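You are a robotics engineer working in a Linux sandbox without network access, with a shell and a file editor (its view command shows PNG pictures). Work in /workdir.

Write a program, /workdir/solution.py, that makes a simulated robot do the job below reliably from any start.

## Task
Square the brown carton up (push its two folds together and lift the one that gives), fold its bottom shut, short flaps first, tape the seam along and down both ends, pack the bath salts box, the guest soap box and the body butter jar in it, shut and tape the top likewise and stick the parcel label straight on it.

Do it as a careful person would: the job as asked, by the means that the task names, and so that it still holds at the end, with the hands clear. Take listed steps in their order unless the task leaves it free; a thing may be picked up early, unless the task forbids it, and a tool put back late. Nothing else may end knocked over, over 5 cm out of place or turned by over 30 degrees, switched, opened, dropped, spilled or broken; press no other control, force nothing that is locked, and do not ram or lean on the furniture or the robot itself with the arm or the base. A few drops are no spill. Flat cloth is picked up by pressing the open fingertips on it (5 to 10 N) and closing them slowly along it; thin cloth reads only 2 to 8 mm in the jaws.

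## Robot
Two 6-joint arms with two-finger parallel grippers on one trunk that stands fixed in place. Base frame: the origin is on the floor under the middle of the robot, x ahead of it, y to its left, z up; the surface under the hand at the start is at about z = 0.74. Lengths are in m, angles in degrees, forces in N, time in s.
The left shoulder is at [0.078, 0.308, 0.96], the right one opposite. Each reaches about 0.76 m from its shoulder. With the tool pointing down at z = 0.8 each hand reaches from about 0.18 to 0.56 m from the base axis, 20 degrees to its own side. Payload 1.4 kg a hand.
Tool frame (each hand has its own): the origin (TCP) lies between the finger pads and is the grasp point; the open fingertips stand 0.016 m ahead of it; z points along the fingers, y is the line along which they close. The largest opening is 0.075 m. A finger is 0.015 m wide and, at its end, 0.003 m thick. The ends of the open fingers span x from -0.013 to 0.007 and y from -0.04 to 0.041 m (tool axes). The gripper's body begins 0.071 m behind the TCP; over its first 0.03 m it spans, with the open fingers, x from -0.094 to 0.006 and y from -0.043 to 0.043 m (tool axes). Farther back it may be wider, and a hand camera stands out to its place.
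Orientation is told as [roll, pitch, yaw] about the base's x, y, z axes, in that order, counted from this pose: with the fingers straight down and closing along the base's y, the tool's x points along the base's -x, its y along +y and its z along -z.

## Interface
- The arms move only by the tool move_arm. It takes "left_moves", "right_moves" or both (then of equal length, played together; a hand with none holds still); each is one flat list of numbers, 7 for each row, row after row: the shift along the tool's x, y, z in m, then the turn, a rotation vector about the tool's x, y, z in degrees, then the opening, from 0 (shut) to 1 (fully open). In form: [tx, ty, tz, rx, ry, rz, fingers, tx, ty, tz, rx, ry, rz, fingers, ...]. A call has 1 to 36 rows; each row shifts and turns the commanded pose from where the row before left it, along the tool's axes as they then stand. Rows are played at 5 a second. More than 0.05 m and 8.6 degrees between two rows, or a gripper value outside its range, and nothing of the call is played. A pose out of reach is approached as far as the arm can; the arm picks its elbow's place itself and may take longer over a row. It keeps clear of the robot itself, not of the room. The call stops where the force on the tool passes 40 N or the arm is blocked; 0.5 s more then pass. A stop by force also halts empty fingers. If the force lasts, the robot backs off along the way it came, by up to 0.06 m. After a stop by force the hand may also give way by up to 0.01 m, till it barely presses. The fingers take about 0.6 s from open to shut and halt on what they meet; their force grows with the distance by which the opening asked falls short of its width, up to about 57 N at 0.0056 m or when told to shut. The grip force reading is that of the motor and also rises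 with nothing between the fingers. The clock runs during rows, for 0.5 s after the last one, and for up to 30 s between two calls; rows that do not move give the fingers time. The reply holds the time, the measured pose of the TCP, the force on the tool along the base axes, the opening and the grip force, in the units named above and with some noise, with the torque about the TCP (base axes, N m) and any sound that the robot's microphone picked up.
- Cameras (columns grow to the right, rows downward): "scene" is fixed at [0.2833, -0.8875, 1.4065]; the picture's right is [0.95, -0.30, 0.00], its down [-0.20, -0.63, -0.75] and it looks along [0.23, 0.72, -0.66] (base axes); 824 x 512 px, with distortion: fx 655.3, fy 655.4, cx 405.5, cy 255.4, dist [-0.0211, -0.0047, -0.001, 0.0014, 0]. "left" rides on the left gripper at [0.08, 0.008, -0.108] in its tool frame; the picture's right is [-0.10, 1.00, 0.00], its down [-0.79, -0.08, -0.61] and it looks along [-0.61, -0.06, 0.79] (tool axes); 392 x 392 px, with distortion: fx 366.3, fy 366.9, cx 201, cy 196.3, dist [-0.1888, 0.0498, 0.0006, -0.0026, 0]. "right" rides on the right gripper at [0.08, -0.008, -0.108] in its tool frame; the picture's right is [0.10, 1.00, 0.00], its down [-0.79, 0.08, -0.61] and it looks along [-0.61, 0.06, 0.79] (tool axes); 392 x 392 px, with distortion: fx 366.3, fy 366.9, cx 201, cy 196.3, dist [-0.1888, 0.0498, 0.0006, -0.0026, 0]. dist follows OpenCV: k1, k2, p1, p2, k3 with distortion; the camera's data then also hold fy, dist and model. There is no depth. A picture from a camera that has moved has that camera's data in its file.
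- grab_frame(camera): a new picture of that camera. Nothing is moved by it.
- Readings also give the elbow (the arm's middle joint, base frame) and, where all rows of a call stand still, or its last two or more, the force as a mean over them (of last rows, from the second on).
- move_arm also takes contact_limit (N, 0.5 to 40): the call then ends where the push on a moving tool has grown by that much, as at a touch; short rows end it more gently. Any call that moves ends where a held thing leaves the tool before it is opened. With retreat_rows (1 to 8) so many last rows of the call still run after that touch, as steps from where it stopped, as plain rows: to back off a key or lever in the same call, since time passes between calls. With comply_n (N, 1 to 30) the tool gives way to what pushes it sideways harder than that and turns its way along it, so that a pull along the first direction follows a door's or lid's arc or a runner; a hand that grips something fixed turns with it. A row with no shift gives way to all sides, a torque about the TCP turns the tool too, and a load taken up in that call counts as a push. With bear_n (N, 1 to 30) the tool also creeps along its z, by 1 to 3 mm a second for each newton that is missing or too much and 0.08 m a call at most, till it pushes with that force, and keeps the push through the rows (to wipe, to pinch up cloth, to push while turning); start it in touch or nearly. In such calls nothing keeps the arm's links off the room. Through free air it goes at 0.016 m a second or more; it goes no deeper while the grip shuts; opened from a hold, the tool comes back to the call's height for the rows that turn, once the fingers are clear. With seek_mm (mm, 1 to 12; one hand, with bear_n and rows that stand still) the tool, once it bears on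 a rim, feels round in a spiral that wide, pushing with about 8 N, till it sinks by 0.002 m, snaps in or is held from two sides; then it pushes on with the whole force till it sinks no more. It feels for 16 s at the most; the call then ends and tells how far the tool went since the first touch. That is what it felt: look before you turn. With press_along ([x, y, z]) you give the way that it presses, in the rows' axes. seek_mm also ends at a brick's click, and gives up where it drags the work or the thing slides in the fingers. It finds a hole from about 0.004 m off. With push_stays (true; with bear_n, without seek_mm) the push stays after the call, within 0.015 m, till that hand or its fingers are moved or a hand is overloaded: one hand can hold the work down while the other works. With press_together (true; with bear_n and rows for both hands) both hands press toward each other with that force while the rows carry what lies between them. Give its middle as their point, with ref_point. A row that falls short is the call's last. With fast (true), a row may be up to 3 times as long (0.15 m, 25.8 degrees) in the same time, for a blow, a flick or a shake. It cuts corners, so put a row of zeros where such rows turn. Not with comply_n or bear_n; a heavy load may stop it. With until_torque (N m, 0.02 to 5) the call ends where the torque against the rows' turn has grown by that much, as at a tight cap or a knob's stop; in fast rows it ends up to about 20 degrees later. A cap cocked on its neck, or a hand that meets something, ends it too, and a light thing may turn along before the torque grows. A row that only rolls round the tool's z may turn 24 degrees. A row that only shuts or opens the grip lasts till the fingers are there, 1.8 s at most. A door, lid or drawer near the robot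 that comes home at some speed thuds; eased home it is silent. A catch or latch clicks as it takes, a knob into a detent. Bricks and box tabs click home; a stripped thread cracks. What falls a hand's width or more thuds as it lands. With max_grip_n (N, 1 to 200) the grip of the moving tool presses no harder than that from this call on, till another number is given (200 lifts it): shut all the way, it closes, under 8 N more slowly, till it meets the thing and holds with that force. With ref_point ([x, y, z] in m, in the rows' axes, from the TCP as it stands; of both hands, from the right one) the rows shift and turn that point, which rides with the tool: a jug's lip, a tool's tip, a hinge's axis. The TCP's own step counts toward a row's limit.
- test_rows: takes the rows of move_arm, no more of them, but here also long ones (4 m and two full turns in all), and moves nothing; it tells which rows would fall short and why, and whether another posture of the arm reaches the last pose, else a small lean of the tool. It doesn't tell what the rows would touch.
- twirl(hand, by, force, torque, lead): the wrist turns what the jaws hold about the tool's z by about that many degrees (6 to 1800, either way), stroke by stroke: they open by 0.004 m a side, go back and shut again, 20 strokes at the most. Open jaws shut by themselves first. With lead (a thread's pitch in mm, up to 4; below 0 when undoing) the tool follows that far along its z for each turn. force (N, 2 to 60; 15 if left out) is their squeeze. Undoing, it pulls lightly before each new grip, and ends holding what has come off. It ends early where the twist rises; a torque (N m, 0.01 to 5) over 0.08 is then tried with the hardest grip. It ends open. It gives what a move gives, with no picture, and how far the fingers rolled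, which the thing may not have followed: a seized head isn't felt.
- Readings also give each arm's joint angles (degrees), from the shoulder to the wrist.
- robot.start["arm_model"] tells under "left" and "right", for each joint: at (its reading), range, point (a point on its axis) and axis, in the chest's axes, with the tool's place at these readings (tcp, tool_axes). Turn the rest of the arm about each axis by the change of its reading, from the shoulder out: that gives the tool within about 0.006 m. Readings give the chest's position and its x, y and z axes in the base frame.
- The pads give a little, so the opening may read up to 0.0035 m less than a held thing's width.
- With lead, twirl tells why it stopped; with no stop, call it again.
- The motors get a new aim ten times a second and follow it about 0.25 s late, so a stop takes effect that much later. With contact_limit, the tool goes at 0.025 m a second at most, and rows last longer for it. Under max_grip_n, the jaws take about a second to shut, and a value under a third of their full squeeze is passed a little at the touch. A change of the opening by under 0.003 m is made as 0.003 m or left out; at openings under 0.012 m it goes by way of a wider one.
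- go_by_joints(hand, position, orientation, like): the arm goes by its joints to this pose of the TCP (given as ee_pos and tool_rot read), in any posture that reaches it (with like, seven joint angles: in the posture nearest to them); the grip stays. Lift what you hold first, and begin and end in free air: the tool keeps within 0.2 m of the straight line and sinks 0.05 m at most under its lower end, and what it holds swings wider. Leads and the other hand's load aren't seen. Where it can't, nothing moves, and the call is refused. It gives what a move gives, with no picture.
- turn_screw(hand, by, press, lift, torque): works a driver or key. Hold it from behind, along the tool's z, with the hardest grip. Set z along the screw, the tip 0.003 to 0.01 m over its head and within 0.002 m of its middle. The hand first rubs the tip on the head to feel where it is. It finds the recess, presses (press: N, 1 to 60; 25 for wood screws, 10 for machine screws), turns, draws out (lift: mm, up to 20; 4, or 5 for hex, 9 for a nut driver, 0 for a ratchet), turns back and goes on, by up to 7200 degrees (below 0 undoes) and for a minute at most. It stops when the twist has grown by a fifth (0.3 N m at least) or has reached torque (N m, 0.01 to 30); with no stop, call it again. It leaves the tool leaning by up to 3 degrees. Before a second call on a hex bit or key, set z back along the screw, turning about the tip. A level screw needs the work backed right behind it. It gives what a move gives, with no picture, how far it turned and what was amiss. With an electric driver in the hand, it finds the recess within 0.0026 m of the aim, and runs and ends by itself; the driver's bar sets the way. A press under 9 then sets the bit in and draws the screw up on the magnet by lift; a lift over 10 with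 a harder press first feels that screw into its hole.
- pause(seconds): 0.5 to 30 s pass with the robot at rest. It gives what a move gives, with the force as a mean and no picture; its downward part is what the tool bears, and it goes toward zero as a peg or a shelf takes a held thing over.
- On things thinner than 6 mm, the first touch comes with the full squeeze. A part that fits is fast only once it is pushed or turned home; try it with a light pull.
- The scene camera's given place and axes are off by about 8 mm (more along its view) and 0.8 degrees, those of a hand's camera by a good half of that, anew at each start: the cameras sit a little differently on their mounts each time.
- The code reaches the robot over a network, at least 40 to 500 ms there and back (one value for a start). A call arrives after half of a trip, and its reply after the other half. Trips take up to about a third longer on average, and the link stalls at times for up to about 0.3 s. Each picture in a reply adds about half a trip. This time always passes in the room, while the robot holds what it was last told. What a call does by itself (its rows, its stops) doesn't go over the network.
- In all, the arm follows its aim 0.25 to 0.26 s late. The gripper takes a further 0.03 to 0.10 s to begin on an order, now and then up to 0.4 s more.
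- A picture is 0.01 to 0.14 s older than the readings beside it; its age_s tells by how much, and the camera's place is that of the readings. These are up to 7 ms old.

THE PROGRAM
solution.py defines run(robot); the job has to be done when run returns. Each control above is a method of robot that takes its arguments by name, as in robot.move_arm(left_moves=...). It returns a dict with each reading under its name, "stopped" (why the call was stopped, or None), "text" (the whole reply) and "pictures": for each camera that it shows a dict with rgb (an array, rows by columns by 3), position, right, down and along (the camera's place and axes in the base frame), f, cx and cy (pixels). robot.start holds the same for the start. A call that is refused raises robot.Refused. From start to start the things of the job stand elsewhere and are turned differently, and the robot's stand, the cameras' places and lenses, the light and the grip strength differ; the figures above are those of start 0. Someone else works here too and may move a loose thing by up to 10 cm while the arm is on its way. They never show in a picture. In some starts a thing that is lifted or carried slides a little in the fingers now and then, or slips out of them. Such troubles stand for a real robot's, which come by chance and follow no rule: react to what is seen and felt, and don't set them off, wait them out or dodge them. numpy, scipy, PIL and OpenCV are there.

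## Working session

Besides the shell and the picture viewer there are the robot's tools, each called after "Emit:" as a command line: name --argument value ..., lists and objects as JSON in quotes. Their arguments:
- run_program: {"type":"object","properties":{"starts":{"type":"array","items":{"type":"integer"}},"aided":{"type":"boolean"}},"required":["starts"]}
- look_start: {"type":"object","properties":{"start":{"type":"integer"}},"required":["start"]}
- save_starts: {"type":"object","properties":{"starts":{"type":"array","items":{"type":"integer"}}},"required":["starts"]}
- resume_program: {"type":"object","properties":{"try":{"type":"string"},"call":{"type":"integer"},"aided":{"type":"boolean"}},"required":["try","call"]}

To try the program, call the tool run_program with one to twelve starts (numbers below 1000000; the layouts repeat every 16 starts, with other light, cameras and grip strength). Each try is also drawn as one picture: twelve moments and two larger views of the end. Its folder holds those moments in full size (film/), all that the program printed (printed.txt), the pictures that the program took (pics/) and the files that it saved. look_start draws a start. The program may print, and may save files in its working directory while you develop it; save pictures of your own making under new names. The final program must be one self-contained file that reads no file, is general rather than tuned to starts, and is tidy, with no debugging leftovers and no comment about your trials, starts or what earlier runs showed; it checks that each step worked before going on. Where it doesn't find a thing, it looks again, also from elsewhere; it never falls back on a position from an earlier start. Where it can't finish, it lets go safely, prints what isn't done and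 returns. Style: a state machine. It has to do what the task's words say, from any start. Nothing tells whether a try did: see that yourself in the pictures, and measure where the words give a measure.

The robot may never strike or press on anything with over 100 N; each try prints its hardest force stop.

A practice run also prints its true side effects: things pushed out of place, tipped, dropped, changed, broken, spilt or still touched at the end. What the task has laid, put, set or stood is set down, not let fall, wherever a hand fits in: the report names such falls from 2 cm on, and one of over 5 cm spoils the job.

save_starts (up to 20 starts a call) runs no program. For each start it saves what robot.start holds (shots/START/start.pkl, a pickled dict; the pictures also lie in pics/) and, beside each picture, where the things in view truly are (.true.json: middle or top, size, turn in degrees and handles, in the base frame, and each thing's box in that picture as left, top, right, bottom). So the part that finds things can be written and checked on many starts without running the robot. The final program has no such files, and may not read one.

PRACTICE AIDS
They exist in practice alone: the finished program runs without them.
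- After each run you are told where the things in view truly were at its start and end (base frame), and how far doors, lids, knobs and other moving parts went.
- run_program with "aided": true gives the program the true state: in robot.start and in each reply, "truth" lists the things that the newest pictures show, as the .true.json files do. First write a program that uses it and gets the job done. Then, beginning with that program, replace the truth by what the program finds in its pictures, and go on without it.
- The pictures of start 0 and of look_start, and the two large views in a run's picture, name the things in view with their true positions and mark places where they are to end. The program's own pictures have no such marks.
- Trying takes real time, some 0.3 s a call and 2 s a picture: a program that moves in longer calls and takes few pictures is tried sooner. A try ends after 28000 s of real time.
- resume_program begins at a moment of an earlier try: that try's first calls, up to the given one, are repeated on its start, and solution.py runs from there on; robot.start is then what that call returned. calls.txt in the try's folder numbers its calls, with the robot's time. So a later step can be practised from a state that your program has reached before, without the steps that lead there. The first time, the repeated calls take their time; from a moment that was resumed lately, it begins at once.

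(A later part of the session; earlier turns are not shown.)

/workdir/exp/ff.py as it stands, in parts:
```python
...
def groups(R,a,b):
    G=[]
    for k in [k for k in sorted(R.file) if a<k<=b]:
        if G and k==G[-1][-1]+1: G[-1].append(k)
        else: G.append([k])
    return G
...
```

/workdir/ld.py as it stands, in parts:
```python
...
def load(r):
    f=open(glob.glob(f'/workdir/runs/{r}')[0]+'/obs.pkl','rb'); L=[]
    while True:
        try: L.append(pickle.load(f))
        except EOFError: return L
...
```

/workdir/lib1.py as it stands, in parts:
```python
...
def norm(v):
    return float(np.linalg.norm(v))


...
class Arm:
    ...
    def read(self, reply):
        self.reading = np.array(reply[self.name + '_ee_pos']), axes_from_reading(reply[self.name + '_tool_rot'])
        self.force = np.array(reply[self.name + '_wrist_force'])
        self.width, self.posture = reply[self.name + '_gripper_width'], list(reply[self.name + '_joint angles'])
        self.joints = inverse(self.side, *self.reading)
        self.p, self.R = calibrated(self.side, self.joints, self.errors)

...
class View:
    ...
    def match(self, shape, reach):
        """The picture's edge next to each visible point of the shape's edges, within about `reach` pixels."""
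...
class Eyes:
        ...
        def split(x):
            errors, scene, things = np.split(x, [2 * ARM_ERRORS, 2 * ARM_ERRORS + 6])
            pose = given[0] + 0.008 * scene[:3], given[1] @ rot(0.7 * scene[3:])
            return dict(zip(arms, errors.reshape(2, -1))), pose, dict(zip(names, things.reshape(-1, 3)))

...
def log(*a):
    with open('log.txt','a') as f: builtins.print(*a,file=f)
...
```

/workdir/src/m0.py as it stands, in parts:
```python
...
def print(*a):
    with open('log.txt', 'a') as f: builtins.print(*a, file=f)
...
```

```bash
cd /workdir && sed -n 612,700p runs/134_start141/log.txt | cut -c1-190; cat > /tmp/tr.py <<'E'
import pickle,sys,numpy as np
with open(sys.argv[1]+'/obs.pkl','rb') as f:
    last={}
    while 1:
        try:o=pickle.load(f)
        except EOFError:break
        for t in o.get('truth') or []:
            if t['name'] in('toiletries tray','brown carton','carton') or 'carton' in t['name'] and 'leaflet' not in t['name']:
                c=np.array(t.get('centre',t.get('top',[0,0,0])))
                if t['name'] not in last or np.linalg.norm(c-last[t['name']])>0.006:
                    if int(sys.argv[2])<=o['n']<=int(sys.argv[3]): print(o['n'],t['name'],np.round(c,3))
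                    last[t['name']]=c
E
python3 /tmp/tr.py runs/134_start141 480 830
```

```text
CONFIRM up(508,-273,-92,89)(44,84,42,87) 241 208 0.75 miss(0,-3,1,-1)(0,-2,-1,1)
#751 L(511,-191,931)e(0,-1,8)f(-1,0,3)w75 up(508,-269,-92,90)(44,87,43,87) t90 z792 
#753 L(514,-193,924)e(2,-2,0)f(-1,0,1)w75 up(508,-269,-92,90)(44,87,43,87) t90 z792 
#754 L(514,-193,918)e(3,-3,1)f(-3,2,1)w75 up(508,-269,-92,90)(44,87,43,87) t90 z792 
#755 L(511,-193,908)e(-1,-2,-1)f(-9,8,0)w75 up(508,-269,-92,90)(45,87,45,87) t90 z792 
#756 L(511,-193,899)e(-1,-3,-3)f(8,-8,3)w75 up(508,-269,-92,90)(51,87,47,87) t90 z792 
#757 L(511,-194,897)e(-1,-3,4)f(-4,4,2)w75 up(508,-269,-92,90)(52,87,48,87) t90 z792 
#758 L(510,-195,887)e(0,-6,7)f(2,-1,6)w75 up(508,-269,-92,90)(59,88,54,88) t90 z792 
#759 L(510,-197,879)e(1,-9,12)f(-5,2,7)w75 up(508,-269,-92,90)(64,88,60,88) t90 z792 
#760 L(511,-197,862)e(7,-18,20)f(2,-2,8)w75 up(508,-269,-92,90)(82,89,74,89) t90 z792 
#761 L(513,-198,853)e(15,-26,34)f(4,-3,14)w75 up(508,-269,-92,90)(90,90,80,90) t90 z792 
#762 L(513,-198,848)e(23,-39,48)f(1,0,19)w75 up(508,-269,-92,90)(90,90,79,90) t90 z792 
HELD up(535,-314,-92,90)(42,85,29,87) 17 0.43 miss(27,-45,0,0)(-48,-5,-49,-3)
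INHAND 6.6 10 0.64
#766 R(507,-575,898)e(-1,2,-1)f(6,-6,-7)w22 up(508,-269,-92,90)(90,90,79,90) t90 z792 
#768 R(508,-575,899)e(0,1,0)f(5,-7,-6)w22 up(508,-269,-92,90)(90,90,79,90) t90 z792 
#769 R(509,-557,899)e(7,-20,1)f(3,-13,-7)w22 up(508,-269,-92,90)(90,90,79,90) t90 z792 heard: rip, snap, rip
   roller (131,-10,-49) true(135,-8,-54) lean 45 pitch 1 age 0 0.0
#770 R(510,-553,917)e(7,-21,1)f(3,-10,-8)w22 up(508,-269,-92,90)(90,90,79,90) t90 z792 heard: snap, rip
   roller (131,-7,-37) true(136,-7,-42) lean 43 pitch 1 age 0 0.0
#771 R(511,-553,936)e(7,-21,0)f(2,-8,-9)w22 up(508,-269,-92,90)(90,90,79,90) t90 z792 heard: rip
   roller (131,-7,-17) true(136,-5,-23) lean 43 pitch 2 age 0 0.0
#772 R(510,-549,956)e(6,-17,3)f(0,-5,-9)w22 up(508,-269,-92,90)(90,90,79,90) t90 z792 heard: rip
   roller (131,-7,-3) true(135,-7,-7) lean 42 pitch 2 age 0 0.0
#773 R(510,-549,957)e(6,-16,1)f(1,-5,-9)w22 up(508,-269,-92,90)(90,90,79,90) t90 z792 
   roller (131,-8,-2) true(135,-7,-6) lean 42 pitch 2 age 0 0.0
#774 R(510,-549,961)e(6,-16,1)f(1,-5,-8)w22 up(508,-269,-92,90)(90,90,79,90) t90 z792 
   roller (131,-7,2) true(135,-7,-3) lean 41 pitch 2 age 0 0.0
#775 R(510,-546,966)e(5,-13,2)f(1,-2,-6)w22 up(508,-269,-92,90)(90,90,79,90) t90 z792 
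   roller (124,-10,12) true(128,-10,7) lean 43 pitch 1 age 0 0.0
#776 R(509,-544,967)e(5,-11,-1)f(2,-6,-9)w22 up(508,-269,-92,90)(90,90,79,90) t90 z792 
   roller (123,-11,13) true(127,-12,8) lean 43 pitch 0 age 0 0.0
#777 R(508,-544,969)e(4,-11,-3)f(1,-3,-11)w22 up(508,-269,-92,90)(90,90,78,90) t90 z792 
   roller (124,-12,14) true(128,-13,8) lean 42 pitch 0 age 0 0.0
#778 R(509,-544,974)e(4,-11,-2)f(2,-2,-8)w22 up(508,-269,-92,90)(90,90,78,90) t90 z792 
   roller (125,-12,18) true(127,-11,15) lean 43 pitch 1 age 0 0.0
#779 R(509,-545,978)e(5,-12,-2)f(0,-3,-9)w22 up(508,-269,-92,90)(90,90,79,90) t90 z792 
   roller (125,-11,23) true(129,-12,17) lean 42 pitch 0 age 0 0.0
#780 R(514,-526,988)e(3,-9,10)f(3,-9,0)w22 up(508,-269,-92,90)(90,90,79,90) t90 z792 
   roller (123,3,11) true(127,4,8) lean 34 pitch 4 age 0 2
#781 R(512,-514,999)e(8,-6,17)f(3,-5,-1)w22 up(508,-269,-92,90)(90,90,79,90) t90 z792 
   roller (125,2,9) true(129,1,8) lean 28 pitch 4 age 0 7
#782 R(508,-500,1008)e(11,-9,24)f(3,-7,4)w22 up(508,-269,-92,90)(90,90,79,90) t90 z792 
   roller (125,-1,9) true(130,0,6) lean 23 pitch 5 age 0 9.3
#783 R(510,-478,1019)e(15,-22,29)f(2,-9,6)w22 up(508,-269,-92,90)(90,90,79,90) t90 z792 
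   roller (120,5,9) true(128,6,9) lean 17 pitch 6 age 0 8.2
#784 R(509,-448,1031)e(20,-40,35)f(3,-12,3)w22 up(508,-269,-92,90)(90,90,79,90) t90 z792 
   roller (116,10,10) true(128,9,9) lean 7 pitch 8 age 0 7.0
#785 R(502,-417,1038)e(23,-54,41)f(3,-14,3)w22 up(508,-269,-92,90)(90,90,79,90) t90 z792 
   roller (108,7,11) true(128,6,10) lean -2 pitch 8 age 0 7.0
#786 R(496,-378,1039)e(24,-55,44)f(0,-15,0)w22 up(504,-236,-92,90)(90,90,77,90) t90 z792 
   roller (72,0,11) true(128,5,10) lean -4 pitch 9 age 0 7.0
#787 R(527,-392,1069)e(4,-6,5)f(0,0,-8)w22 up(499,-192,-84,90)(90,90,49,90) t90 z792 heard: snap
#788 L(534,-148,935)e(5,-4,-4)f(7,-5,-1)w75 up(497,-191,-84,90)(51,87,46,87) t90 z792 
#789 R(406,-698,819)e(4,0,8)f(-5,9,-2)w22 up(497,-191,-84,90)(51,87,46,87) t90 z792 
#791 R(402,-698,812)e(0,0,1)f(-5,10,-3)w22 up(497,-191,-84,90)(51,87,46,87) t90 z792 
#792 R(400,-696,755)e(-2,2,2)f(-1,2,-1)w22 up(497,-191,-84,90)(51,87,46,87) t90 z792 
#793 R(382,-703,833)e(-1,-2,-10)f(1,-1,-3)w52 up(497,-191,-84,90)(51,87,46,87) t90 z792 
== judge 793 t=1415
#794 R(393,-331,1050)e(0,-3,-2)f(4,-3,1)w75 up(497,-191,-84,90)(51,87,46,87) t90 z792 
#795 L(469,-111,1020)e(0,-1,-2)f(-5,2,-2)w75 up(497,-191,-84,90)(51,87,46,87) t90 z792 
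CARTON up(497,-189,-84,90)(53,89,48,88) 430 0.82 miss(0,2,0,0)(2,1,2,1)
== shift 799 t=1425
#800 R(366,-379,1008)e(2,2,-1)f(0,0,-3)w75 up(497,-191,-84,90)(51,87,46,87) t90 z792 
#801 L(483,-30,912)e(-3,-2,6)f(-1,0,2)w0 up(497,-191,-84,90)(51,87,46,87) t90 z792 
#802 R(520,-353,911)e(0,-2,3)f(0,1,2)w0 up(497,-191,-84,90)(51,87,46,87) t90 z792 
#804 L(484,-28,906)e(-1,0,0)f(-9,2,1)w0 R(521,-350,907)e(1,0,-1)f(-10,5,-2)w0 up(497,-191,-84,90)(51,87,46,87) t90 z792 
CONFIRM up(499,-194,-85,90)(48,88,45,88) 131 37 0.72 miss(2,-3,0,0)(-3,0,-1,1)
#809 L(485,-46,805)e(-3,2,-1)f(-9,4,1)w0 R(517,-328,810)e(-1,1,3)f(-2,0,3)w0 up(497,-191,-84,90)(51,87,46,87) t90 z792 
#811 L(490,-48,807)e(2,0,1)f(-10,4,1)w0 R(518,-329,808)e(0,0,0)f(0,0,2)w0 up(497,-191,-84,90)(51,87,46,87) t90 z792 
#812 L(491,-67,808)e(-1,11,-11)f(8,5,1)w0 R(517,-314,804)e(6,-21,-17)f(-10,-6,0)w0 up(497,-190,-84,90)(51,87,46,87) t90 z792 
gap -0.0019473083416407175
#813 L(495,-89,808)e(2,15,-11)f(-11,17,3)w0 R(512,-336,804)e(8,-18,-18)f(-8,-5,0)w0 up(497,-211,-86,90)(51,87,46,87) t90 z792 
#814 L(494,-115,808)e(1,15,-11)f(-10,18,3)w0 R(505,-362,804)e(8,-18,-18)f(-2,-6,0)w0 up(493,-237,-87,91)(51,87,46,87) t90 z792 
#815 L(490,-139,807)e(-2,16,-13)f(2,10,2)w0 R(497,-386,805)e(7,-17,-17)f(7,-11,0)w0 up(488,-260,-87,90)(51,87,46,87) t90 z792 
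#816 L(495,-125,802)e(2,-2,-5)f(-3,1,-2)w0 R(494,-407,806)e(1,0,-2)f(-8,6,0)w0 up(488,-262,-87,90)(51,87,46,87) t90 z792 
#817 L(500,-90,910)e(6,-2,-6)f(-1,-1,-2)w0 R(495,-448,910)e(2,-4,-8)f(0,0,-3)w0 up(488,-262,-87,90)(51,87,46,87) t90 z792 
== judge 817 t=1455
#818 R(412,-264,1085)e(-1,0,2)f(4,-3,3)w75 up(488,-262,-87,90)(51,87,46,87) t90 z792 
#819 L(458,-85,1001)e(1,0,-7)f(11,-4,-1)w75 up(488,-262,-87,90)(51,87,46,87) t90 z792 
CARTON up(489,-263,-87,90)(51,88,47,87) 475 0.8 miss(1,0,0,0)(1,0,1,0)
== tape 823 t=1461
#824 R(424,-540,1033)e(-3,4,0)f(-4,4,-2)w75 up(488,-262,-87,90)(51,87,46,87) t90 z792 
SEE gun 0 (3,-3,4) [0.93 1.  ] miss(-1,-2,0) tilt0
#828 L(366,380,1009)e(2,-1,0)f(5,0,3)w75 up(488,-262,-87,90)(51,87,46,87) t90 z792 
#829 R(401,-696,804)e(-3,1,3)f(0,0,3)w52 up(488,-262,-87,90)(51,87,46,87) t90 z792 
#831 R(403,-697,800)e(-1,0,-1)f(-2,4,3)w52 up(488,-262,-87,90)(51,87,46,87) t90 z792 
CONFIRM gun (1,-1,0) [0.86 0.88] miss(0,-3,0) tilt0
#835 R(403,-697,751)e(-1,1,0)f(-1,0,2)w52 up(488,-262,-87,90)(51,87,46,87) t90 z792 
484 brown carton inside [ 0.493 -0.294  0.748]
593 brown carton back bottom flap [ 0.532 -0.295  0.742]
616 brown carton left wall [ 0.487 -0.417  0.792]
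617 brown carton [ 0.403 -0.288  0.792]
617 brown carton right wall [ 0.492 -0.168  0.792]
617 brown carton front top flap [ 0.401 -0.288  0.886]
618 brown carton [ 0.402 -0.28   0.792]
618 brown carton left wall [ 0.485 -0.405  0.792]
618 brown carton right wall [ 0.493 -0.161  0.792]
618 brown carton right top flap [ 0.493 -0.161  0.882]
618 brown carton left top flap [ 0.485 -0.405  0.882]
618 brown carton right bottom flap [ 0.492 -0.204  0.745]
618 brown carton back bottom flap [ 0.532 -0.285  0.742]
618 brown carton back wall [ 0.576 -0.286  0.792]
618 brown carton back top flap [ 0.575 -0.286  0.886]
618 brown carton front top flap [ 0.401 -0.28   0.886]
619 brown carton [ 0.4   -0.27   0.792]
619 brown carton left wall [ 0.481 -0.396  0.792]
619 brown carton right wall [ 0.492 -0.153  0.792]
619 brown carton right top flap [ 0.492 -0.153  0.882]
619 brown carton left top flap [ 0.481 -0.396  0.882]
619 brown carton right bottom flap [ 0.49  -0.196  0.745]
619 brown carton back bottom flap [ 0.53  -0.276  0.742]
619 brown carton back wall [ 0.573 -0.278  0.792]
619 brown carton back top flap [ 0.573 -0.278  0.886]
619 brown carton front top flap [ 0.399 -0.27   0.886]
625 brown carton front bottom flap [ 0.442 -0.27   0.742]
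626 brown carton inside [ 0.486 -0.272  0.748]
628 brown carton left bottom flap [ 0.482 -0.351  0.745]
637 brown carton right top flap [ 0.491 -0.165  0.88 ]
637 brown carton left top flap [ 0.481 -0.377  0.879]
638 brown carton right top flap [ 0.49  -0.188  0.86 ]
638 brown carton left top flap [ 0.482 -0.357  0.861]
639 brown carton left top flap [ 0.482 -0.351  0.835]
639 brown carton right top flap [ 0.489 -0.194  0.839]
640 brown carton left top flap [ 0.482 -0.354  0.824]
640 brown carton right top flap [ 0.489 -0.193  0.83 ]
642 brown carton right top flap [ 0.49  -0.187  0.862]
642 brown carton left top flap [ 0.482 -0.356  0.859]
656 brown carton right top flap [ 0.489 -0.194  0.834]
665 brown carton left top flap [ 0.482 -0.351  0.838]
666 brown carton left top flap [ 0.482 -0.352  0.831]
668 brown carton left top flap [ 0.483 -0.351  0.84 ]
669 brown carton back top flap [ 0.565 -0.276  0.885]
670 brown carton back top flap [ 0.557 -0.276  0.883]
671 brown carton back top flap [ 0.551 -0.276  0.882]
673 brown carton back top flap [ 0.546 -0.275  0.876]
676 brown carton [ 0.406 -0.27   0.792]
676 brown carton right top flap [ 0.495 -0.194  0.834]
676 brown carton left top flap [ 0.49  -0.351  0.841]
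676 brown carton back wall [ 0.579 -0.275  0.792]
676 brown carton front top flap [ 0.405 -0.27   0.886]
676 brown carton left wall [ 0.489 -0.394  0.792]
676 brown carton front bottom flap [ 0.449 -0.271  0.742]
676 brown carton back bottom flap [ 0.536 -0.274  0.742]
677 brown carton right top flap [ 0.496 -0.194  0.841]
677 brown carton right bottom flap [ 0.496 -0.194  0.745]
679 brown carton right wall [ 0.498 -0.151  0.792]
684 brown carton back top flap [ 0.549 -0.274  0.87 ]
686 brown carton back top flap [ 0.544 -0.273  0.865]
687 brown carton back top flap [ 0.541 -0.272  0.859]
688 brown carton back top flap [ 0.539 -0.272  0.852]
691 brown carton back top flap [ 0.55  -0.276  0.871]
698 brown carton inside [ 0.496 -0.273  0.748]
699 brown carton left bottom flap [ 0.492 -0.351  0.745]
710 brown carton right top flap [ 0.502 -0.196  0.842]
710 brown carton front top flap [ 0.417 -0.27   0.886]
710 brown carton right wall [ 0.504 -0.153  0.792]
710 brown carton right bottom flap [ 0.502 -0.196  0.745]
710 brown carton back wall [ 0.584 -0.279  0.792]
711 brown carton front top flap [ 0.425 -0.271  0.884]
711 brown carton back top flap [ 0.555 -0.279  0.874]
711 brown carton front bottom flap [ 0.455 -0.273  0.742]
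711 brown carton back bottom flap [ 0.542 -0.278  0.742]
712 brown carton front top flap [ 0.432 -0.271  0.881]
713 brown carton front top flap [ 0.44  -0.272  0.876]
714 brown carton front top flap [ 0.446 -0.273  0.87 ]
715 brown carton [ 0.413 -0.271  0.792]
715 brown carton front top flap [ 0.451 -0.273  0.864]
715 brown carton left top flap [ 0.496 -0.354  0.841]
715 brown carton left wall [ 0.494 -0.398  0.792]
716 brown carton front top flap [ 0.455 -0.274  0.856]
717 brown carton front top flap [ 0.457 -0.274  0.848]
719 brown carton front top flap [ 0.445 -0.273  0.873]
758 brown carton front top flap [ 0.451 -0.273  0.866]
758 brown carton back top flap [ 0.553 -0.278  0.868]
760 brown carton front top flap [ 0.457 -0.273  0.849]
760 brown carton back top flap [ 0.546 -0.277  0.855]
761 brown carton front top flap [ 0.457 -0.273  0.843]
786 brown carton [ 0.411 -0.237  0.792]
786 brown carton right top flap [ 0.501 -0.163  0.839]
786 brown carton back top flap [ 0.542 -0.244  0.853]
786 brown carton front top flap [ 0.454 -0.239  0.843]
786 brown carton right wall [ 0.503 -0.12   0.792]
786 brown carton back wall [ 0.584 -0.246  0.792]
786 brown carton right bottom flap [ 0.501 -0.163  0.745]
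786 brown carton left top flap [ 0.494 -0.32   0.839]
786 brown carton left wall [ 0.492 -0.363  0.792]
787 brown carton [ 0.406 -0.204  0.792]
787 brown carton back top flap [ 0.546 -0.193  0.871]
787 brown carton front top flap [ 0.449 -0.201  0.843]
787 brown carton right top flap [ 0.486 -0.119  0.839]
787 brown carton back wall [ 0.579 -0.19   0.792]
787 brown carton left top flap [ 0.499 -0.276  0.839]
787 brown carton right wall [ 0.483 -0.076  0.792]
787 brown carton right bottom flap [ 0.486 -0.119  0.745]
787 brown carton left wall [ 0.502 -0.319  0.792]
787 toiletries tray [0.499 0.028 0.745]
788 brown carton front top flap [ 0.437 -0.201  0.87 ]
799 brown carton front bottom flap [ 0.447 -0.2    0.742]
799 brown carton back bottom flap [ 0.534 -0.192  0.742]
799 brown carton left bottom flap [ 0.498 -0.274  0.745]
813 brown carton [ 0.404 -0.221  0.792]
813 brown carton left wall [ 0.497 -0.338  0.792]
813 brown carton right wall [ 0.484 -0.095  0.792]
813 brown carton right top flap [ 0.486 -0.138  0.841]
813 brown carton left top flap [ 0.495 -0.295  0.841]
813 brown carton left bottom flap [ 0.495 -0.295  0.745]
813 brown carton right bottom flap [ 0.486 -0.138  0.745]
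813 brown carton back top flap [ 0.546 -0.213  0.873]
813 brown carton front top flap [ 0.437 -0.219  0.87 ]
813 brown carton back wall [ 0.577 -0.211  0.792]
814 brown carton [ 0.4   -0.246  0.792]
814 brown carton left wall [ 0.492 -0.364  0.792]
814 brown carton right wall [ 0.482 -0.12   0.792]
814 brown carton right top flap [ 0.483 -0.163  0.841]
814 brown carton left top flap [ 0.49  -0.321  0.841]
814 brown carton left bottom flap [ 0.49  -0.321  0.745]
814 brown carton right bottom flap [ 0.483 -0.163  0.745]
814 brown carton back top flap [ 0.543 -0.24   0.873]
814 brown carton front top flap [ 0.433 -0.244  0.87 ]
814 brown carton back wall [ 0.573 -0.238  0.792]
815 brown carton [ 0.394 -0.268  0.792]
815 brown carton left wall [ 0.484 -0.387  0.792]
815 brown carton right wall [ 0.477 -0.144  0.792]
815 brown carton right top flap [ 0.478 -0.187  0.841]
815 brown carton left top flap [ 0.483 -0.344  0.841]
815 brown carton left bottom flap [ 0.483 -0.344  0.745]
815 brown carton right bottom flap [ 0.478 -0.187  0.745]
815 brown carton back top flap [ 0.537 -0.264  0.873]
815 brown carton front top flap [ 0.427 -0.267  0.87 ]
815 brown carton back wall [ 0.567 -0.263  0.792]
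822 brown carton back bottom flap [ 0.525 -0.266  0.742]
```

```bash
cd /workdir && cat p/c_motion.py | sed -n 1,330p
```

```text
# ---------------------------------------------------------------- moving

PARKED = np.array([-15.0, 8, 85, 75, 90, 0])


class Trouble(Exception):
    """A step did not go as it should."""


class NoWay(Trouble):
    """An arm finds no way through free air."""


class Stopped(Trouble):
    """The robot ended a move by itself."""


class Slipped(Stopped):
    """What the fingers held has become thinner or is gone."""


def axes_from_reading(angles):
    return Rotation.from_euler('xyz', angles, degrees=True).as_matrix() @ DOWN


def raised(pose, height):
    return (pose[0] + height * UP, *pose[1:])


class Arm:
    def __init__(self, side, reply):
        self.side, self.name = side, 'left' if side == LEFT else 'right'
        self.load, self.weight, self.idle, self.holds, self.astray = np.zeros((0, 4)), 0.0, True, None, False
        self.errors, self.trim = np.zeros(ARM_ERRORS), np.zeros(6)
        self.read(reply)
        self.command, self.opening = self.reading, min(self.width / 0.075, 1.0)
        self.restart()

    def read(self, reply):
        self.reading = np.array(reply[self.name + '_ee_pos']), axes_from_reading(reply[self.name + '_tool_rot'])
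        self.force = np.array(reply[self.name + '_wrist_force'])
        self.width, self.posture = reply[self.name + '_gripper_width'], list(reply[self.name + '_joint angles'])
        self.joints = inverse(self.side, *self.reading)
        self.p, self.R = calibrated(self.side, self.joints, self.errors)

    def restart(self):
        """Plan on from where the hand is."""
        self.goal, self.trim = (self.p, self.R, self.opening), np.zeros(6)

    def correct(self, errors):
        self.errors = errors
        self.p, self.R = calibrated(self.side, self.joints, errors)
        self.goal = (*calibrated(self.side, inverse(self.side, *self.command) - self.trim, errors), self.opening)

    def joints_for(self, p, R):
        """The joint readings at which the tool truly has this pose."""
        R = R @ rot(-0.4 * self.errors[-3:])
        joints = inverse(self.side, p - R @ (0.005 * self.errors[-6:-3]), R)
        return within_range(joints - self.errors[:-6] @ bending(self.side, joints))

    def command_for(self, p, R):
        joints = self.joints_for(p, R) + self.trim
        if self.weight:
            joints = joints + give(self.side, joints, self.weight * UP, self.load[0, :3])
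        places, axes, _ = forward(self.side, within_range(joints))
        return places[0], axes[0]

    def shape(self, opening=None):
        return np.vstack([hand_balls(self.opening if opening is None else opening), self.load])

    def balls(self, pose=None):
        p, R, opening = pose or (self.p, self.R, self.opening)
        return arm_balls(self.side, inverse(self.side, p, R), self.shape(opening))

    def tip(self, offset=TIP):
        return self.p + self.R @ offset

    def lacks(self, p, R, hand, boxes, other=None, gap=0.012):
        """By how much each joint and each part of the arm is too near its limit; a degree counts as much as 4 mm."""
        offset = 0.005 * self.errors[-6:-3]
        joints = inverse(self.side, p - R @ offset, R)
        room = clearance(self.side, joints, hand + [*offset, 0], boxes, other)
        return np.concatenate([2 * np.maximum(4 - slack(joints - 2 * self.errors[:6]), 0).ravel(),
                               500 * np.maximum(gap - room, 0).ravel()])

    def margin(self, p, R, hand, boxes, other=None):
        """For many poses: the room round the arm, or less where a joint is near its limit."""
        p, R = np.broadcast_arrays(p[..., None], R)
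        joints = inverse(self.side, p[..., 0].reshape(-1, 3), R.reshape(-1, 3, 3))
        room = 0.004 * (slack(joints - 2 * self.errors[:6]).min(1) - 1.5)
        fine = room > 0
        if fine.any():
            room[fine] = np.minimum(room[fine], clearance(self.side, joints[fine], hand, boxes, other).min(1))
        return np.where(fine, room, room - 0.05).reshape(R.shape[:-2])

    def can(self, p, R, opening, boxes):
        return self.margin(p, R, np.vstack([hand_balls(opening, tips=False), self.load]), boxes) > 0.01

    def backed(self, *shifts, boxes=(), opening=None):
        """Poses with the fingertips shifted from where they are, the hand leaning as far as its reach needs."""
        opening = self.opening if opening is None else opening
        return self.fit([self.tip() + shift for shift in shifts], self.R, TIP, opening, boxes)

    def pressing(self, pose, force, at=TIP):
        """What to ask of the soft joints for the hand to have this pose while its point `at` pushes with this force."""
        joints = inverse(self.side, *pose[:2])
        places, axes, _ = forward(self.side, joints + give(self.side, joints, force, at))
        return places[0], axes[0], pose[2]

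    def fit(self, points, wish, offset=TIP, opening=0.0, boxes=(), other=None, gap=0.012):
        """Poses in reach and clear, with the hand's point `offset` at the points and its axes near the wished ones."""
        hand, poses, turn = np.vstack([hand_balls(opening, tips=False), self.load]), [], np.zeros(3)

        def cost(x, point):
            R = wish @ rot(x)
            return np.concatenate([0.1 * x, self.lacks(point - R @ offset, R, hand, boxes, other, gap)])

        for point in points:
            turn = least_squares(cost, turn, x_scale=10, max_nfev=40, ftol=1e-3, args=(point,)).x
            poses.append((point - wish @ rot(turn) @ offset, wish @ rot(turn), opening))
        return poses


class Hands:
    def __init__(self, robot):
        self.robot = robot
        self.left, self.right = Arm(LEFT, robot.start), Arm(RIGHT, robot.start)

    def other(self, arm):
        return self.right if arm is self.left else self.left

    def take(self, reply):
        for arm in (self.left, self.right):
            if arm.name + '_ee_pos' in reply:
                arm.read(reply)
        return reply

    def wait(self, seconds):
        self.take(self.robot.pause(seconds=seconds))

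    def move(self, left=None, right=None, step=0.04, turn=7.5, **options):
        """Straight lines through way points (place, axes, opening); None keeps a part, and both hands keep pace."""
        ways = {arm: way if isinstance(way, list) else [way]
                for arm, way in ((self.left, left), (self.right, right)) if way is not None}
        poses = {arm: [arm.goal] for arm in ways}
        for points in zip(*ways.values()):
            legs = []
            for arm, point in zip(ways, points):
                last = poses[arm][-1]
                p, R, opening = (old if new is None else new for old, new in zip(last, (*point, None, None)))
                legs.append((last, p - last[0], rotvec(last[1].T @ R), opening))
            count = max(1, *(math.ceil(max(norm(shift) / step, norm(spin) / turn)) for _, shift, spin, _ in legs))
            for arm, (last, shift, spin, opening) in zip(ways, legs):
                poses[arm] += [(last[0] + shift * i / count, last[1] @ rot(spin * i / count), opening)
                               for i in range(1, count + 1)]
        for first in range(1, len(poses[arm]), 30):
            self.play({arm: poses[arm][first:first + 30] for arm in ways}, options)

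    def play(self, poses, options, lenience=2):
        """One call of move_arm. It goes on after a row that fell just a little short."""
        moves, commands = {}, {arm: [] for arm in poses}
        for arm, rows in poses.items():
            moves[arm.name + '_moves'] = flat = []
            arm.idle = False
            for p, R, opening in rows:
                (p0, R0), (p1, R1) = arm.command, arm.command_for(p, R)
                shift, spin = R0.T @ (p1 - p0), rotvec(R0.T @ R1)
                shift, spin = shift / max(1, norm(shift) / 0.0495), spin / max(1, norm(spin) / 8.5)
                flat += [float(x) for x in (*shift, *spin, opening)]
                arm.command, arm.goal, arm.opening = (p0 + R0 @ shift, R0 @ rot(spin)), (p, R, opening), opening
                commands[arm].append(arm.command)
        reply = self.take(self.robot.move_arm(**moves, **options))
        if not reply['stopped'] and 'out of reach' not in reply['text']:
            return
        short = re.search(r'row (\d+):.*short by ([\d.]+) m and ([\d.]+) degrees', reply['text'])
        if short and lenience and not reply['stopped'] and float(short[2]) <= 0.015 and float(short[3]) <= 5:
            row = int(short[1])
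            for arm in poses:
                arm.command = commands[arm][row - 1]
                self.align(arm)
            if row < len(rows):
                self.play({arm: poses[arm][row:] for arm in poses}, options, lenience - 1)
            return
        for arm in (self.left, self.right) if reply['stopped'] else poses:
            arm.command, arm.astray = arm.reading, True
            arm.restart()
            if not reply['stopped']:
                self.align(arm)
        raise (Slipped if 'left the tool' in reply['text'] else Stopped)(reply['stopped'] or 'a pose was out of reach')

    def align(self, arm):
        """Give the command anew, as the robot changes it when a move ends early."""
        angles, arm.astray = Rotation.from_matrix(arm.command[1] @ DOWN).as_euler('xyz', degrees=True), True
        with contextlib.suppress(self.robot.Refused):
            self.take(self.robot.go_by_joints(hand=arm.name, position=arm.command[0].tolist(),
                                              orientation=angles.tolist(), like=arm.posture))
            arm.astray = False

    def go(self, arm, way, **options):
        self.move(**{arm.name: way}, **options)

    def route(self, arm, pose, boxes):
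        """Way points to the pose through free air."""
        if arm.astray:
            self.align(arm)
        p, R, opening = pose
        joints = inverse(arm.side, *arm.goal[:2])
        knots, hit = plan_route(arm.side, joints, inverse(arm.side, p, R), arm.shape(max(opening, arm.opening)), boxes,
                                self.other(arm).balls())
        if hit > 0.008:
            raise NoWay('no clear way for the ' + arm.name + ' arm')
        places, axes, _ = forward(arm.side, np.vstack([np.linspace(a, b, 40) for a, b in zip([joints, *knots], knots)]))
        way, last = [], 0
        for i in range(1, len(places) - 1):
            if norm(places[i + 1] - places[last]) > 0.04 or (axes[i + 1] * axes[last]).sum() < 1 + 2 * cosd(7.5):
                way.append((places[i], axes[i], opening))
                last = i
        return way + [pose]

    def travel(self, arm, way, boxes):
        """Through free air to the first pose of the way, and straight on to the others; an idle arm makes room."""
        other, arm.trim = self.other(arm), np.zeros(6)
        if other.idle:
            self.park(other, boxes)
        self.go(arm, self.route(arm, way[0], boxes) + way[1:])

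    def park(self, arm, boxes):
        places, axes, _ = forward(arm.side, PARKED)
        if norm(places[0] - arm.p) > 0.04:
            arm.trim = np.zeros(6)
            self.go(arm, self.route(arm, (places[0], axes[0], arm.opening), boxes))
        arm.idle = True

    def still_holds(self, arm):
        """Shut the fingers again, as a stop halts them."""
        arm.restart()
        with contextlib.suppress(Trouble):
            self.go(arm, [(None, None, 0.0)] * 5)
        return arm.width > 0.01

    def draw_back(self, arm, height):
        """Let go and get clear after a step that failed."""
        arm.restart()
        arm.load, arm.weight = arm.load[:0], 0.0
        opening = min(arm.width / 0.075 + 0.2 * (arm.width > 0.001), 1.0)
        back = 0.02 * UP - 0.04 * arm.R[:, 2]
        with contextlib.suppress(Trouble):
            self.go(arm, [(None, None, opening)] * 3, max_grip_n=200)
        with contextlib.suppress(Trouble):
            self.go(arm, arm.backed(back, back + np.clip(height - arm.p[2], 0.05, 0.17) * UP), step=0.02)
        arm.idle = True

    def settle(self, *arms):
        """Make up for what the soft joints stay behind their command."""
        self.wait(0.5)
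        for arm in arms:
            arm.trim = arm.trim + np.clip(arm.joints_for(*arm.goal[:2]) - arm.joints, -4, 4)
        self.move(**{arm.name: [arm.goal] * 2 for arm in arms})
```

```bash
cd /workdir && cat p/j_tape.py
```

```text
# ---------------------------------------------------------------- taping

GUN_BALLS = np.array([(0.11, 0.015, 0, 0.05), (*HUB, 0.06), (0.18, -0.015, 0, 0.03), (*ROLLER, 0.028),
                      (-0.05, 0, 0, 0.022)])
GUN_WEIGHT, ROLLER_PRESS = 6.0, 8.0
TIPPED = [rot([angle, 0, 0]) @ STANCES['gun'][stance] for angle, stance in ((0, 0), (-15, 2), (50, 2), (-50, 3))]
SPIN = -15


def gun_grip(backward, slant=22, stance=0):
    """The tool's pose in the gun's axes. Taping needs the backward grip, with the camera toward the roller."""
    axes, along = STANCES['gun'][stance], 0.04 if not stance else 0.025 if backward else 0.008
    wish = aim([sind(slant), 0, -cosd(slant)], x=[1 if backward else -1, 0, 0])
    return [along, 0, 0] - 0.003 * axes[2], axes.T @ wish


def handle_width(grip):
    return np.abs(grip[1][:, 1]) @ [0, 0.022, 0.036]


def on_gun(place, turn, grip, tilt=0, height=0.0, gap=None):
    """The hand's pose with this grip on the gun as it rests at the place; with a gap, the fingers are open."""
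    axes = rot(place[2] * UP) @ rot([tilt, 0, 0]) @ turn
    handle = on_table(place, resting_height('gun', turn) + 0.0003 * abs(tilt) + height)
    return handle + axes @ grip[0], axes @ grip[1], (handle_width(grip) + gap) / 0.075 if gap else 0.0


def gun_ease(bench, place, turn, grip, tilts=(0, -10, 10, -20, 20)):
    """The margin with which the hand comes to this grip, and how far it tilts about a level handle for that."""
    body = BODIES['gun'].moved(resting_height('gun', turn) * UP, turn).moved(on_table(place), rot(place[2] * UP))
    boxes = bench.boxes('gun') + body.solids

    def ease(tilt):
        p, R, opening = on_gun(place, turn, grip, tilt, 0, 0.03)
        hand = hand_balls(opening) + [0, 0, 0, -0.004]
        margins = bench.hands.right.margin(p + np.outer((0, 0.08), UP), R, hand, boxes)
        return min(0.015, *margins) - 0.0005 * abs(tilt)

    return max((ease(tilt), tilt) for tilt in (tilts if turn[2, 2] > 0.99 else [0]))


def pick_gun(bench, grip, tilt=0):
    hands, right = bench.hands, bench.hands.right
    at = functools.partial(on_gun, bench.places['gun'], STANCES['gun'][bench.stances['gun']], grip, tilt)
    hands.travel(right, [at(0.09, 0.03), at(0.05, 0.03)], bench.boxes())
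    hands.settle(right)
    bench.confirm('gun', right)
    hands.move(right=at(0, 0.03), step=0.015)
    hands.move(right=at(), max_grip_n=200)
    log('gunwidth', right.width)
    if not -0.005 < right.width - handle_width(grip) < 0.005 + 0.0005 * abs(tilt):
        bench.fallen.add('gun')
        raise Trouble("the gun's handle is not between the fingers")
    right.load = np.column_stack([(GUN_BALLS[:, :3] - grip[0]) @ grip[1], GUN_BALLS[:, 3]])
    right.weight, right.holds, bench.grip = GUN_WEIGHT, ('gun', bench.places.pop('gun')), grip
    hands.move(right=at(0.06), step=0.015)


def put_gun(bench, place, turn=TIPPED[0]):
    hands, right = bench.hands, bench.hands.right
    at = functools.partial(on_gun, place, turn, bench.grip, gun_ease(bench, place, turn, bench.grip)[1])
    hands.travel(right, [at(0.06)], bench.boxes())
    hands.settle(right)
    hands.move(right=[at(0.02), at(0.002)], step=0.008)
    right.load, right.weight, right.holds = right.load[:0], 0.0, None
    bench.places['gun'], bench.stances['gun'], bench.grip = place, 0, None
    if turn[2, 2] < 0.99:
        bench.fallen.add('gun')
    p, R, opening = at(0, 0.03)
    away = [(p - 0.05 * R[:, 2] + lift * UP, R, opening) for lift in (0, 0.045)]
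    hands.move(right=[(p, R, 0.0)] * 2 + [(p, R, opening)] * 3 + away)


def gun_rests(bench, yaws):
    """Places for the gun next to its own, well within reach."""
    x, y = gun_hub(bench.homes['gun'])
    return [gun_place(max(min(x - 0.02, 0.47), bench.homes['tray'][0] - 0.04), max(y, -0.655), yaw) for yaw in yaws]


def gun_rest(bench):
    """The place next to its own where the gun can best be taken with the backward grip."""
    def lacks(place, height):
        p, R, _ = on_gun(place - [0, 0, 4], TIPPED[0], gun_grip(True), 0, height)
        return bench.hands.right.lacks(p, R, hand_balls(0.7, False), []).sum()

    return min(gun_rests(bench, range(0, 61, 3)),
               key=lambda place: 0.1 * abs(place[2] - bench.homes['gun'][2]) + lacks(place, 0) + lacks(place, 0.09))


def move_gun(bench, goal):
    """Lay the gun as near the goal as the hand reaches, and give that place. One that lies wrong is only tipped."""
    place, stance = bench.places['gun'], bench.stances['gun']
    turn, tipped, options = STANCES['gun'][stance], TIPPED[stance], []
    if stance:
        goals = [(2e-5 * abs(rest[2] - 20), rest) for rest in gun_rests(bench, range(-150, 136, 15))]
    else:
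        goals = zip(np.linspace(0, 0.05, 6), np.linspace(goal, gun_rest(bench), 6))
    grips = [(1e-4 * abs(slant - 22), gun_grip(backward, slant, stance))
             for backward in (False, True) for slant in range(-38, 53, 10)]
    picks = [(cost, grip, *gun_ease(bench, place, turn, grip)) for cost, grip in grips]
    for (goal_cost, goal), (grip_cost, grip, ease, tilt) in itertools.product(goals, picks):
        if ease > -0.02 and (ease := min(ease, gun_ease(bench, goal, tipped, grip)[0])) > -0.02:
            options.append((ease - goal_cost - grip_cost, goal, grip, tilt))
    if not options:
        raise Trouble('the gun is out of reach')
    ease, goal, grip, tilt = max(options, key=lambda option: option[0])
    log('move_gun', stance, round(ease * 1000), tilt, I(rotvec(DOWN @ turn @ grip[1])), I(goal * [1000, 1000, 1]))
    pick_gun(bench, grip, tilt)
    put_gun(bench, goal, tipped)
    return goal


def gun_is_ready(bench):
    """Whether the gun lies right for the grip that taping needs."""
    place = bench.places['gun']
    least = -0.01 if norm((place - gun_rest(bench)) * [1, 1, 0.003]) < 0.025 else 0.008
    return not bench.stances['gun'] and gun_ease(bench, place, TIPPED[0], gun_grip(True), [0])[0] > least


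def at_seam(bench, along, height, lean, force=np.zeros(3), aside=0.0):
    """The hand's pose with the gun's roller at this place in the seam's plane, pushing with this force."""
    carton, (p, R) = bench.carton, bench.grip
    axes = aim(-carton.v, x=-sind(lean) * carton.u - cosd(lean) * UP)
    pose = carton.rim + along * carton.u + aside * carton.v + height * UP + axes @ (p - ROLLER), axes @ R, 0.0
    return bench.hands.right.pressing(pose, force, (ROLLER - p) @ R)


def bring_gun(bench):
    bench.hands.travel(bench.hands.right, [at_seam(bench, 0.19, 0.0, 40)], bench.boxes())
    bench.hands.settle(bench.hands.right)


def roller_aside(bench, views):
    """How far beside its reckoned place the pictures show the roller. A gun that has slid has to be taken anew."""
    right, carton, (p, R) = bench.hands.right, bench.carton, bench.grip

    def axes(sag):
        return right.R @ R.T @ rot([0, sag, 0])

    def make(x):
        return BODIES['gun'].moved(right.p - axes(x[2]) @ p + [*x[:2], 0], axes(x[2]))

    sags = [[sag] for sag in range(-9, 37, 3)]
    (x, y, sag), share, _ = locate(make, views, np.zeros(2), 0.008, sags, (0.004, 0.004, 10), 0.004, carton.panels())
    aside = ((axes(sag) - axes(0)) @ (ROLLER - p) + [x, y, 0]) @ carton.v
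    log('INHAND', round(sag, 1), round(aside * 1000), round(share, 2))
    if abs(sag) > 9 and share > 0.45:
        bench.grip = p, rot([0, -sag, 0]) @ R
        raise Trouble('the gun has slid in the fingers')
    return 0.8 * aside * (share > 0.6)


def lay_strip(bench, aside):
    """Roll the tape up the right end, over the edge and along the seam past its middle; there the blade cuts it.

    The soft wrist makes the roller jump as it passes the edge, so it is eased over and then brought back to the edge.
    """
    hands, right, carton = bench.hands, bench.hands.right, bench.carton
    wall, top, low = LONG / 2 + CARD + ROLLER_RADIUS, CARD / 2 + ROLLER_RADIUS, -0.05 if carton.lower else -0.06
    offset = np.array([0, -aside])

    def roll(along, height, lean, push=0.0, press=0.0, veer=0.0):
        """Gives where the roller has got to."""
        force = -push * carton.u - press * UP
        hands.move(right=at_seam(bench, along + offset[0], height, lean, force, offset[1] + veer), step=0.007, turn=4)
        roller = (right.tip((ROLLER - bench.grip[0]) @ bench.grip[1]) - carton.rim) @ carton.axes
        offset[1] -= 0.5 * (roller[1] + aside) * (max(push, press) > 5)
        log('   roller', I(roller * 1000), true_roller(bench), round(press, 1))
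        return roller

    hands.move(right=[at_seam(bench, wall + gap, low, 45, aside=-aside) for gap in (0.04, 0.015)], step=0.02)
    hands.settle(right)
    offset[0] = np.clip(roll(wall, low, 45, 6.5)[0] - wall, -0.012, 0.012)
    for height in (-0.035, -0.015):
        roll(wall, height, 44, 6)
    for height in np.arange(-0.004, 0.025, 0.004):
        passed = wall + offset[0] - roll(wall, height, 42, 4.5)[0]
        if passed > 0.014:
            break
    if passed < 0.005:
        raise Trouble('the roller does not pass the edge')
    roll(0.108, top, 38, 0, 2)
    press = 7
    for along, lean in ((0.108, 32), (0.1, 28), (0.08, 25), (0.04, 22), (0, 20), (-0.04, 20)):
        if roll(along, top, lean, along < 0.1, press, -0.004 * (along >= 0.1))[2] < top - 0.012:
            raise Trouble('the roller has slipped off the edge')
        press = np.clip(press + 0.7 * (ROLLER_PRESS - GUN_WEIGHT - right.force[2]), 7, 14)
    hands.move(right=[at_seam(bench, along, top + height, lean) for along, height, lean in
                      ((-0.045, 0.012, 35), (-0.05, 0.035, 55), (-0.04, 0.1, 45))], step=0.012, turn=5)
    bench.carton = Carton(*carton.place[:2], carton.yaw, 90, [90] * 4, carton.lower)


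def let_go(bench):
    """The left hand leaves the flaps to the tape."""
    left = bench.hands.left
    bench.hands.move(left.backed(0.03 * UP - 0.01 * bench.carton.u, 0.09 * UP - 0.05 * bench.carton.u))


def spin(bench, place):
    """Two fingertips on opposite walls, at opposite ends, turn the shut carton clockwise by about a quarter."""
    hands, carton, boxes = bench.hands, bench.carton, bench.boxes('carton')
    left, right, bulk = hands.left, hands.right, carton.bulk()
    crosswise = abs(wrap(carton.yaw, 180)) > 55
    length, width = (LONG / 2, SHORT / 2) if crosswise else (SHORT / 2, LONG / 2)
    start = 90 + wrap(carton.yaw + 90 * crosswise, 180)
    turn = SPIN * crosswise - start

    def tip(arm, share, gap, lift=0.0):
        middle, yaw = carton.rim + share * (on_table(place) - carton.place), start + share * turn
        point = middle + arm.side * ((length - 0.028) * heading(yaw) + (width + CARD + gap) * heading(yaw + 90))
        body = Box(bulk.centre + middle - carton.rim, rot(share * turn * UP) @ bulk.axes, bulk.half)
        if arm is right:
            wish, offset, other = aim(-UP, x=heading(yaw + 90)), FLAT_SIDE, None
        else:
            wish, offset = aim(heading(yaw / 3 - 68) - 0.8 * UP, x=-UP), TIP
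            other = right.balls(tip(right, share, gap, lift * share))
        return arm.fit([point + (lift - 0.025) * UP], wish, offset, boxes=boxes + [body], other=other, gap=0.008)[0]

    for arm in (right, left):
        hands.travel(arm, [tip(arm, 0, 0.025, 0.06)], bench.boxes())
    bench.confirm_carton(left, right)
    hands.move(tip(left, 0, 0.018), tip(right, 0, 0.018))
    hands.settle(left, right)
    hands.move(*([tip(arm, share, 0) for share in np.linspace(0, 1, 10)] for arm in (left, right)), step=0.012)
    hands.move(*([tip(arm, 1, 0.018), tip(arm, 1, 0.03, 0.07)] for arm in (left, right)), step=0.02)
    bench.carton = Carton(*place, wrap(carton.yaw + turn + 60, 180) - 60, 90, carton.flaps, carton.lower)
```

```bash
cd /workdir && cat > /tmp/s1.py <<'E'
import glob,re,numpy as np
rows=[]
for d in sorted(glob.glob('runs/1[0-3]*')):
    try:L=open(d+'/log.txt').read().split('\n')
    except: continue
    for i,l in enumerate(L):
        m=re.match(r'CONFIRM (gun|label) \((-?\d+),(-?\d+),(-?\d+)\) \[\s*([\d.]+)\s+([\d.]+)\s*\] (.*)',l)
        if m:
            nxt=[x for x in L[i+1:i+40] if x.startswith(('gunwidth','PRINT','INHAND'))][:2]
            rows.append((m[1],d[5:],int(m[2]),int(m[3]),int(m[4]),float(m[5]),float(m[6]),m[7],[x[:40] for x in nxt]))
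for n in('gun','label'):
    r=[x for x in rows if x[0]==n]; o=np.array([np.hypot(x[2],x[3]) for x in r])
    print(n,len(r),np.percentile(o,[50,75,90,95]))
    for x,k in zip(r,o):
        if k>8 or x[5]<.72: print('  ',*x[1:])
E
python3 /tmp/s1.py | cut -c1-170 | head -90
```

```text
gun 618 [2.23606798 3.16227766 5.         6.        ]
   100_start9 -2 -2 0 0.69 0.89 miss(1,-1,-1) tilt0 ['gunwidth 0.0218']
   100_start9 0 -2 0 0.7 0.89 miss(0,0,-1) tilt0 ['gunwidth 0.0218']
   100_start9 0 -2 0 0.69 0.89 miss(1,-1,-1) tilt0 ['gunwidth 0.0218']
   100_start9 1 -7 0 0.42 0.89 miss(1,-6,0) tilt0 ['gunwidth 0.0218']
   100_start9 0 -7 0 0.63 0.89 miss(2,-5,0) tilt0 ['gunwidth 0.0218']
   101_start13 1 -1 0 0.7 1.0 miss(-3,0,-1) tilt0 ['gunwidth 0.0218', 'gunwidth 0.0218']
   101_start13 -1 0 -2 0.35 0.88 miss(-5,3,-3) tilt0 ['gunwidth 0.0218']
   101_start13 0 0 3 0.28 0.77 miss(-3,1,3) tilt0 ['gunwidth 0.0218']
   109_start11 5 -7 5 0.91 0.89 miss(-1,4,-1) tilt0 ['gunwidth 0.0218']
   109_start7 -4 8 -4 0.91 0.88 miss(0,1,-1) tilt0 ['gunwidth 0.0218']
   111_start13 7 -4 4 0.82 1.0 miss(-2,6,0) tilt0 ['gunwidth 0.0218']
   111_start6 -7 -7 4 0.6 0.93 miss(-7,-9,4) tilt0 ['gunwidth 0.0218', 'gunwidth 0.0218']
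   111_start7 -6 9 -5 0.93 0.83 miss(1,1,-1) tilt0 ['gunwidth 0.0218']
   111_start7 6 -8 5 0.86 1.0 miss(2,2,0) tilt0 ['gunwidth 0.0221']
   118_start17 6 -14 8 0.71 1.0 miss(5,-6,3) tilt0 ['gunwidth 0.0218']
   118_start25 3 -9 4 0.86 0.92 miss(0,1,-1) tilt0 ['gunwidth 0.0218']
   118_start25 4 -7 4 0.9 0.92 miss(0,2,0) tilt0 ['gunwidth 0.0218', 'PRINT tape: the roller has slipped off t']
   118_start29 -6 10 -5 0.9 0.86 miss(-2,2,-2) tilt0 ['gunwidth 0.0218']
   122_start22 5 -9 5 0.89 0.91 miss(-1,0,-1) tilt0 ['gunwidth 0.0216', 'INHAND -0.6 -5 [0.81 0.42]']
   122_start29 -3 -12 5 0.82 0.83 miss(-2,-3,1) tilt0 ['PRINT tape: the gun has been moved', 'gunwidth 0.0218']
   122_start29 3 -5 3 0.65 0.41 miss(3,-5,3) tilt0 ['gunwidth 0.0218', 'gunwidth 0.0218']
   126_start60 -23 -12 1 0.84 0.86 miss(-23,-13,1) tilt0 ['PRINT tape: the gun has been moved', 'gunwidth 0.0218']
   127_start91 4 8 -2 0.86 0.96 miss(4,3,-1) tilt0 ['gunwidth 0.0219', 'gunwidth 0.0219']
   127_start91 0 9 -1 0.88 0.98 miss(1,2,-1) tilt0 ['gunwidth 0.0219', 'INHAND 5.0 10 0.82']
   130_start87 8 -1 2 0.89 1.0 miss(8,0,1) tilt0 ['gunwidth 0.0218']
   134_start139 -1 28 -6 0.71 1.0 miss(15,17,-4) tilt0 ['PRINT tape: stopped in row 4 (right hand', 'gunwidth 0.0218']
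   134_start139 14 14 -4 0.78 1.0 miss(19,12,-3) tilt0 ['gunwidth 0.0218', 'gunwidth 0.0218']
   134_start139 17 -8 -1 0.89 1.0 miss(6,-1,-1) tilt0 ['PRINT tape: the gun has been moved', 'gunwidth 0.0218']
label 94 [ 2.11803399  3.60555128 10.         13.03282993]
   102_start9 -58 19 5 0.76 0.56 miss(-60,19,5) tilt0 ['PRINT label: the label has been moved', 'PRINT label: the label has been moved']
   102_start9 33 -32 -33 0.72 0.59 miss(31,-31,-34) tilt0 ['PRINT label: the label has been moved']
   109_start8 -15 -1 1 0.86 0.59 miss(-16,0,1) tilt0 ['PRINT label: the label has been moved']
   111_start15 -9 4 1 0.99 0.84 miss(-11,3,1) tilt0 []
   125_start53 -10 0 0 0.97 0.81 miss(-11,0,0) tilt0 []
   127_start76 10 0 -1 0.88 0.58 miss(9,0,0) tilt0 []
   129_start88 9 -10 0 1.0 0.95 miss(8,-9,1) tilt0 ['PRINT label: the label has been moved']
   129_start88 8 -10 0 1.0 0.95 miss(8,-9,1) tilt0 []
   129_start90 -16 -1 0 0.84 0.66 miss(-18,-2,0) tilt0 ['PRINT label: the label has been moved']
   129_start90 -11 2 0 0.99 1.0 miss(-13,1,0) tilt0 []
   134_start137 -10 4 0 0.89 0.81 miss(-11,5,0) tilt0 []
   134_start157 10 1 2 0.88 0.78 miss(12,-2,1) tilt0 []
```

```bash
cd /workdir && cat > /tmp/s2.py <<'E'
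import glob,re,numpy as np
R=[]
for d in sorted(glob.glob('runs/12[4-9]*')+glob.glob('runs/13*')+glob.glob('runs/11*')):
    try:L=open(d+'/log.txt').read().split('\n')
    except: continue
    cur=[]
    for l in L+['== ']:
        m=re.match(r'   roller \((-?\d+),(-?\d+),(-?\d+)\) true\((-?\d+),(-?\d+),(-?\d+)\)',l)
        if m: cur.append([int(x) for x in m.groups()])
        elif l.startswith(('== ','PRINT')) and cur:
            if not l.startswith('PRINT') and len(cur)>=10: R.append((d[5:],[c[0] for c in cur[-6:]],[c[3] for c in cur[-6:]]))
            cur=[]
A=np.array([r[1] for r in R]); print(len(A)); print(np.percentile(A,[0,5,50,95,99,100],axis=0))
for i in np.argsort(-A[:,3])[:14]: print(R[i])
E
python3 /tmp/s2.py
```

```text
286
[[ 90.    81.    56.    13.   -26.   -64.  ]
 [ 99.    94.    67.    27.   -13.   -53.  ]
 [106.   100.    73.    32.    -8.   -48.  ]
 [112.   106.    80.    37.    -4.   -43.  ]
 [115.   109.    81.15  41.    -1.   -40.  ]
 [125.   125.   120.   116.   108.    72.  ]]
('134_start141', [125, 125, 120, 116, 108, 72], [129, 130, 128, 128, 128, 128])
('125_start51', [112, 109, 82, 41, -4, -40], [112, 108, 80, 38, -6, -42])
('126_start65', [113, 108, 79, 41, -1, -40], [110, 104, 77, 39, -2, -42])
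('126_start68', [115, 108, 81, 41, 0, -39], [110, 103, 76, 33, -7, -45])
('125_start51', [115, 109, 81, 39, -1, -42], [108, 103, 74, 32, -6, -47])
('125_start49', [111, 105, 78, 39, -4, -42], [108, 101, 76, 36, -7, -47])
('126_start60', [115, 108, 82, 38, -3, -43], [112, 105, 80, 35, -6, -45])
('125_start49', [111, 106, 79, 38, -3, -45], [106, 102, 76, 35, -5, -48])
('126_start68', [111, 104, 77, 38, -1, -40], [107, 98, 70, 32, -6, -46])
('129_start82', [110, 105, 80, 38, -4, -43], [109, 102, 79, 37, -6, -43])
('126_start68', [109, 102, 77, 38, -4, -43], [107, 97, 72, 33, -9, -48])
('111_start4', [113, 106, 80, 38, -1, -41], [110, 103, 78, 36, -4, -44])
('126_start67', [110, 103, 77, 37, -3, -42], [109, 102, 76, 37, -3, -43])
('126_start65', [112, 107, 80, 37, -7, -46], [112, 105, 78, 38, -7, -47])
```

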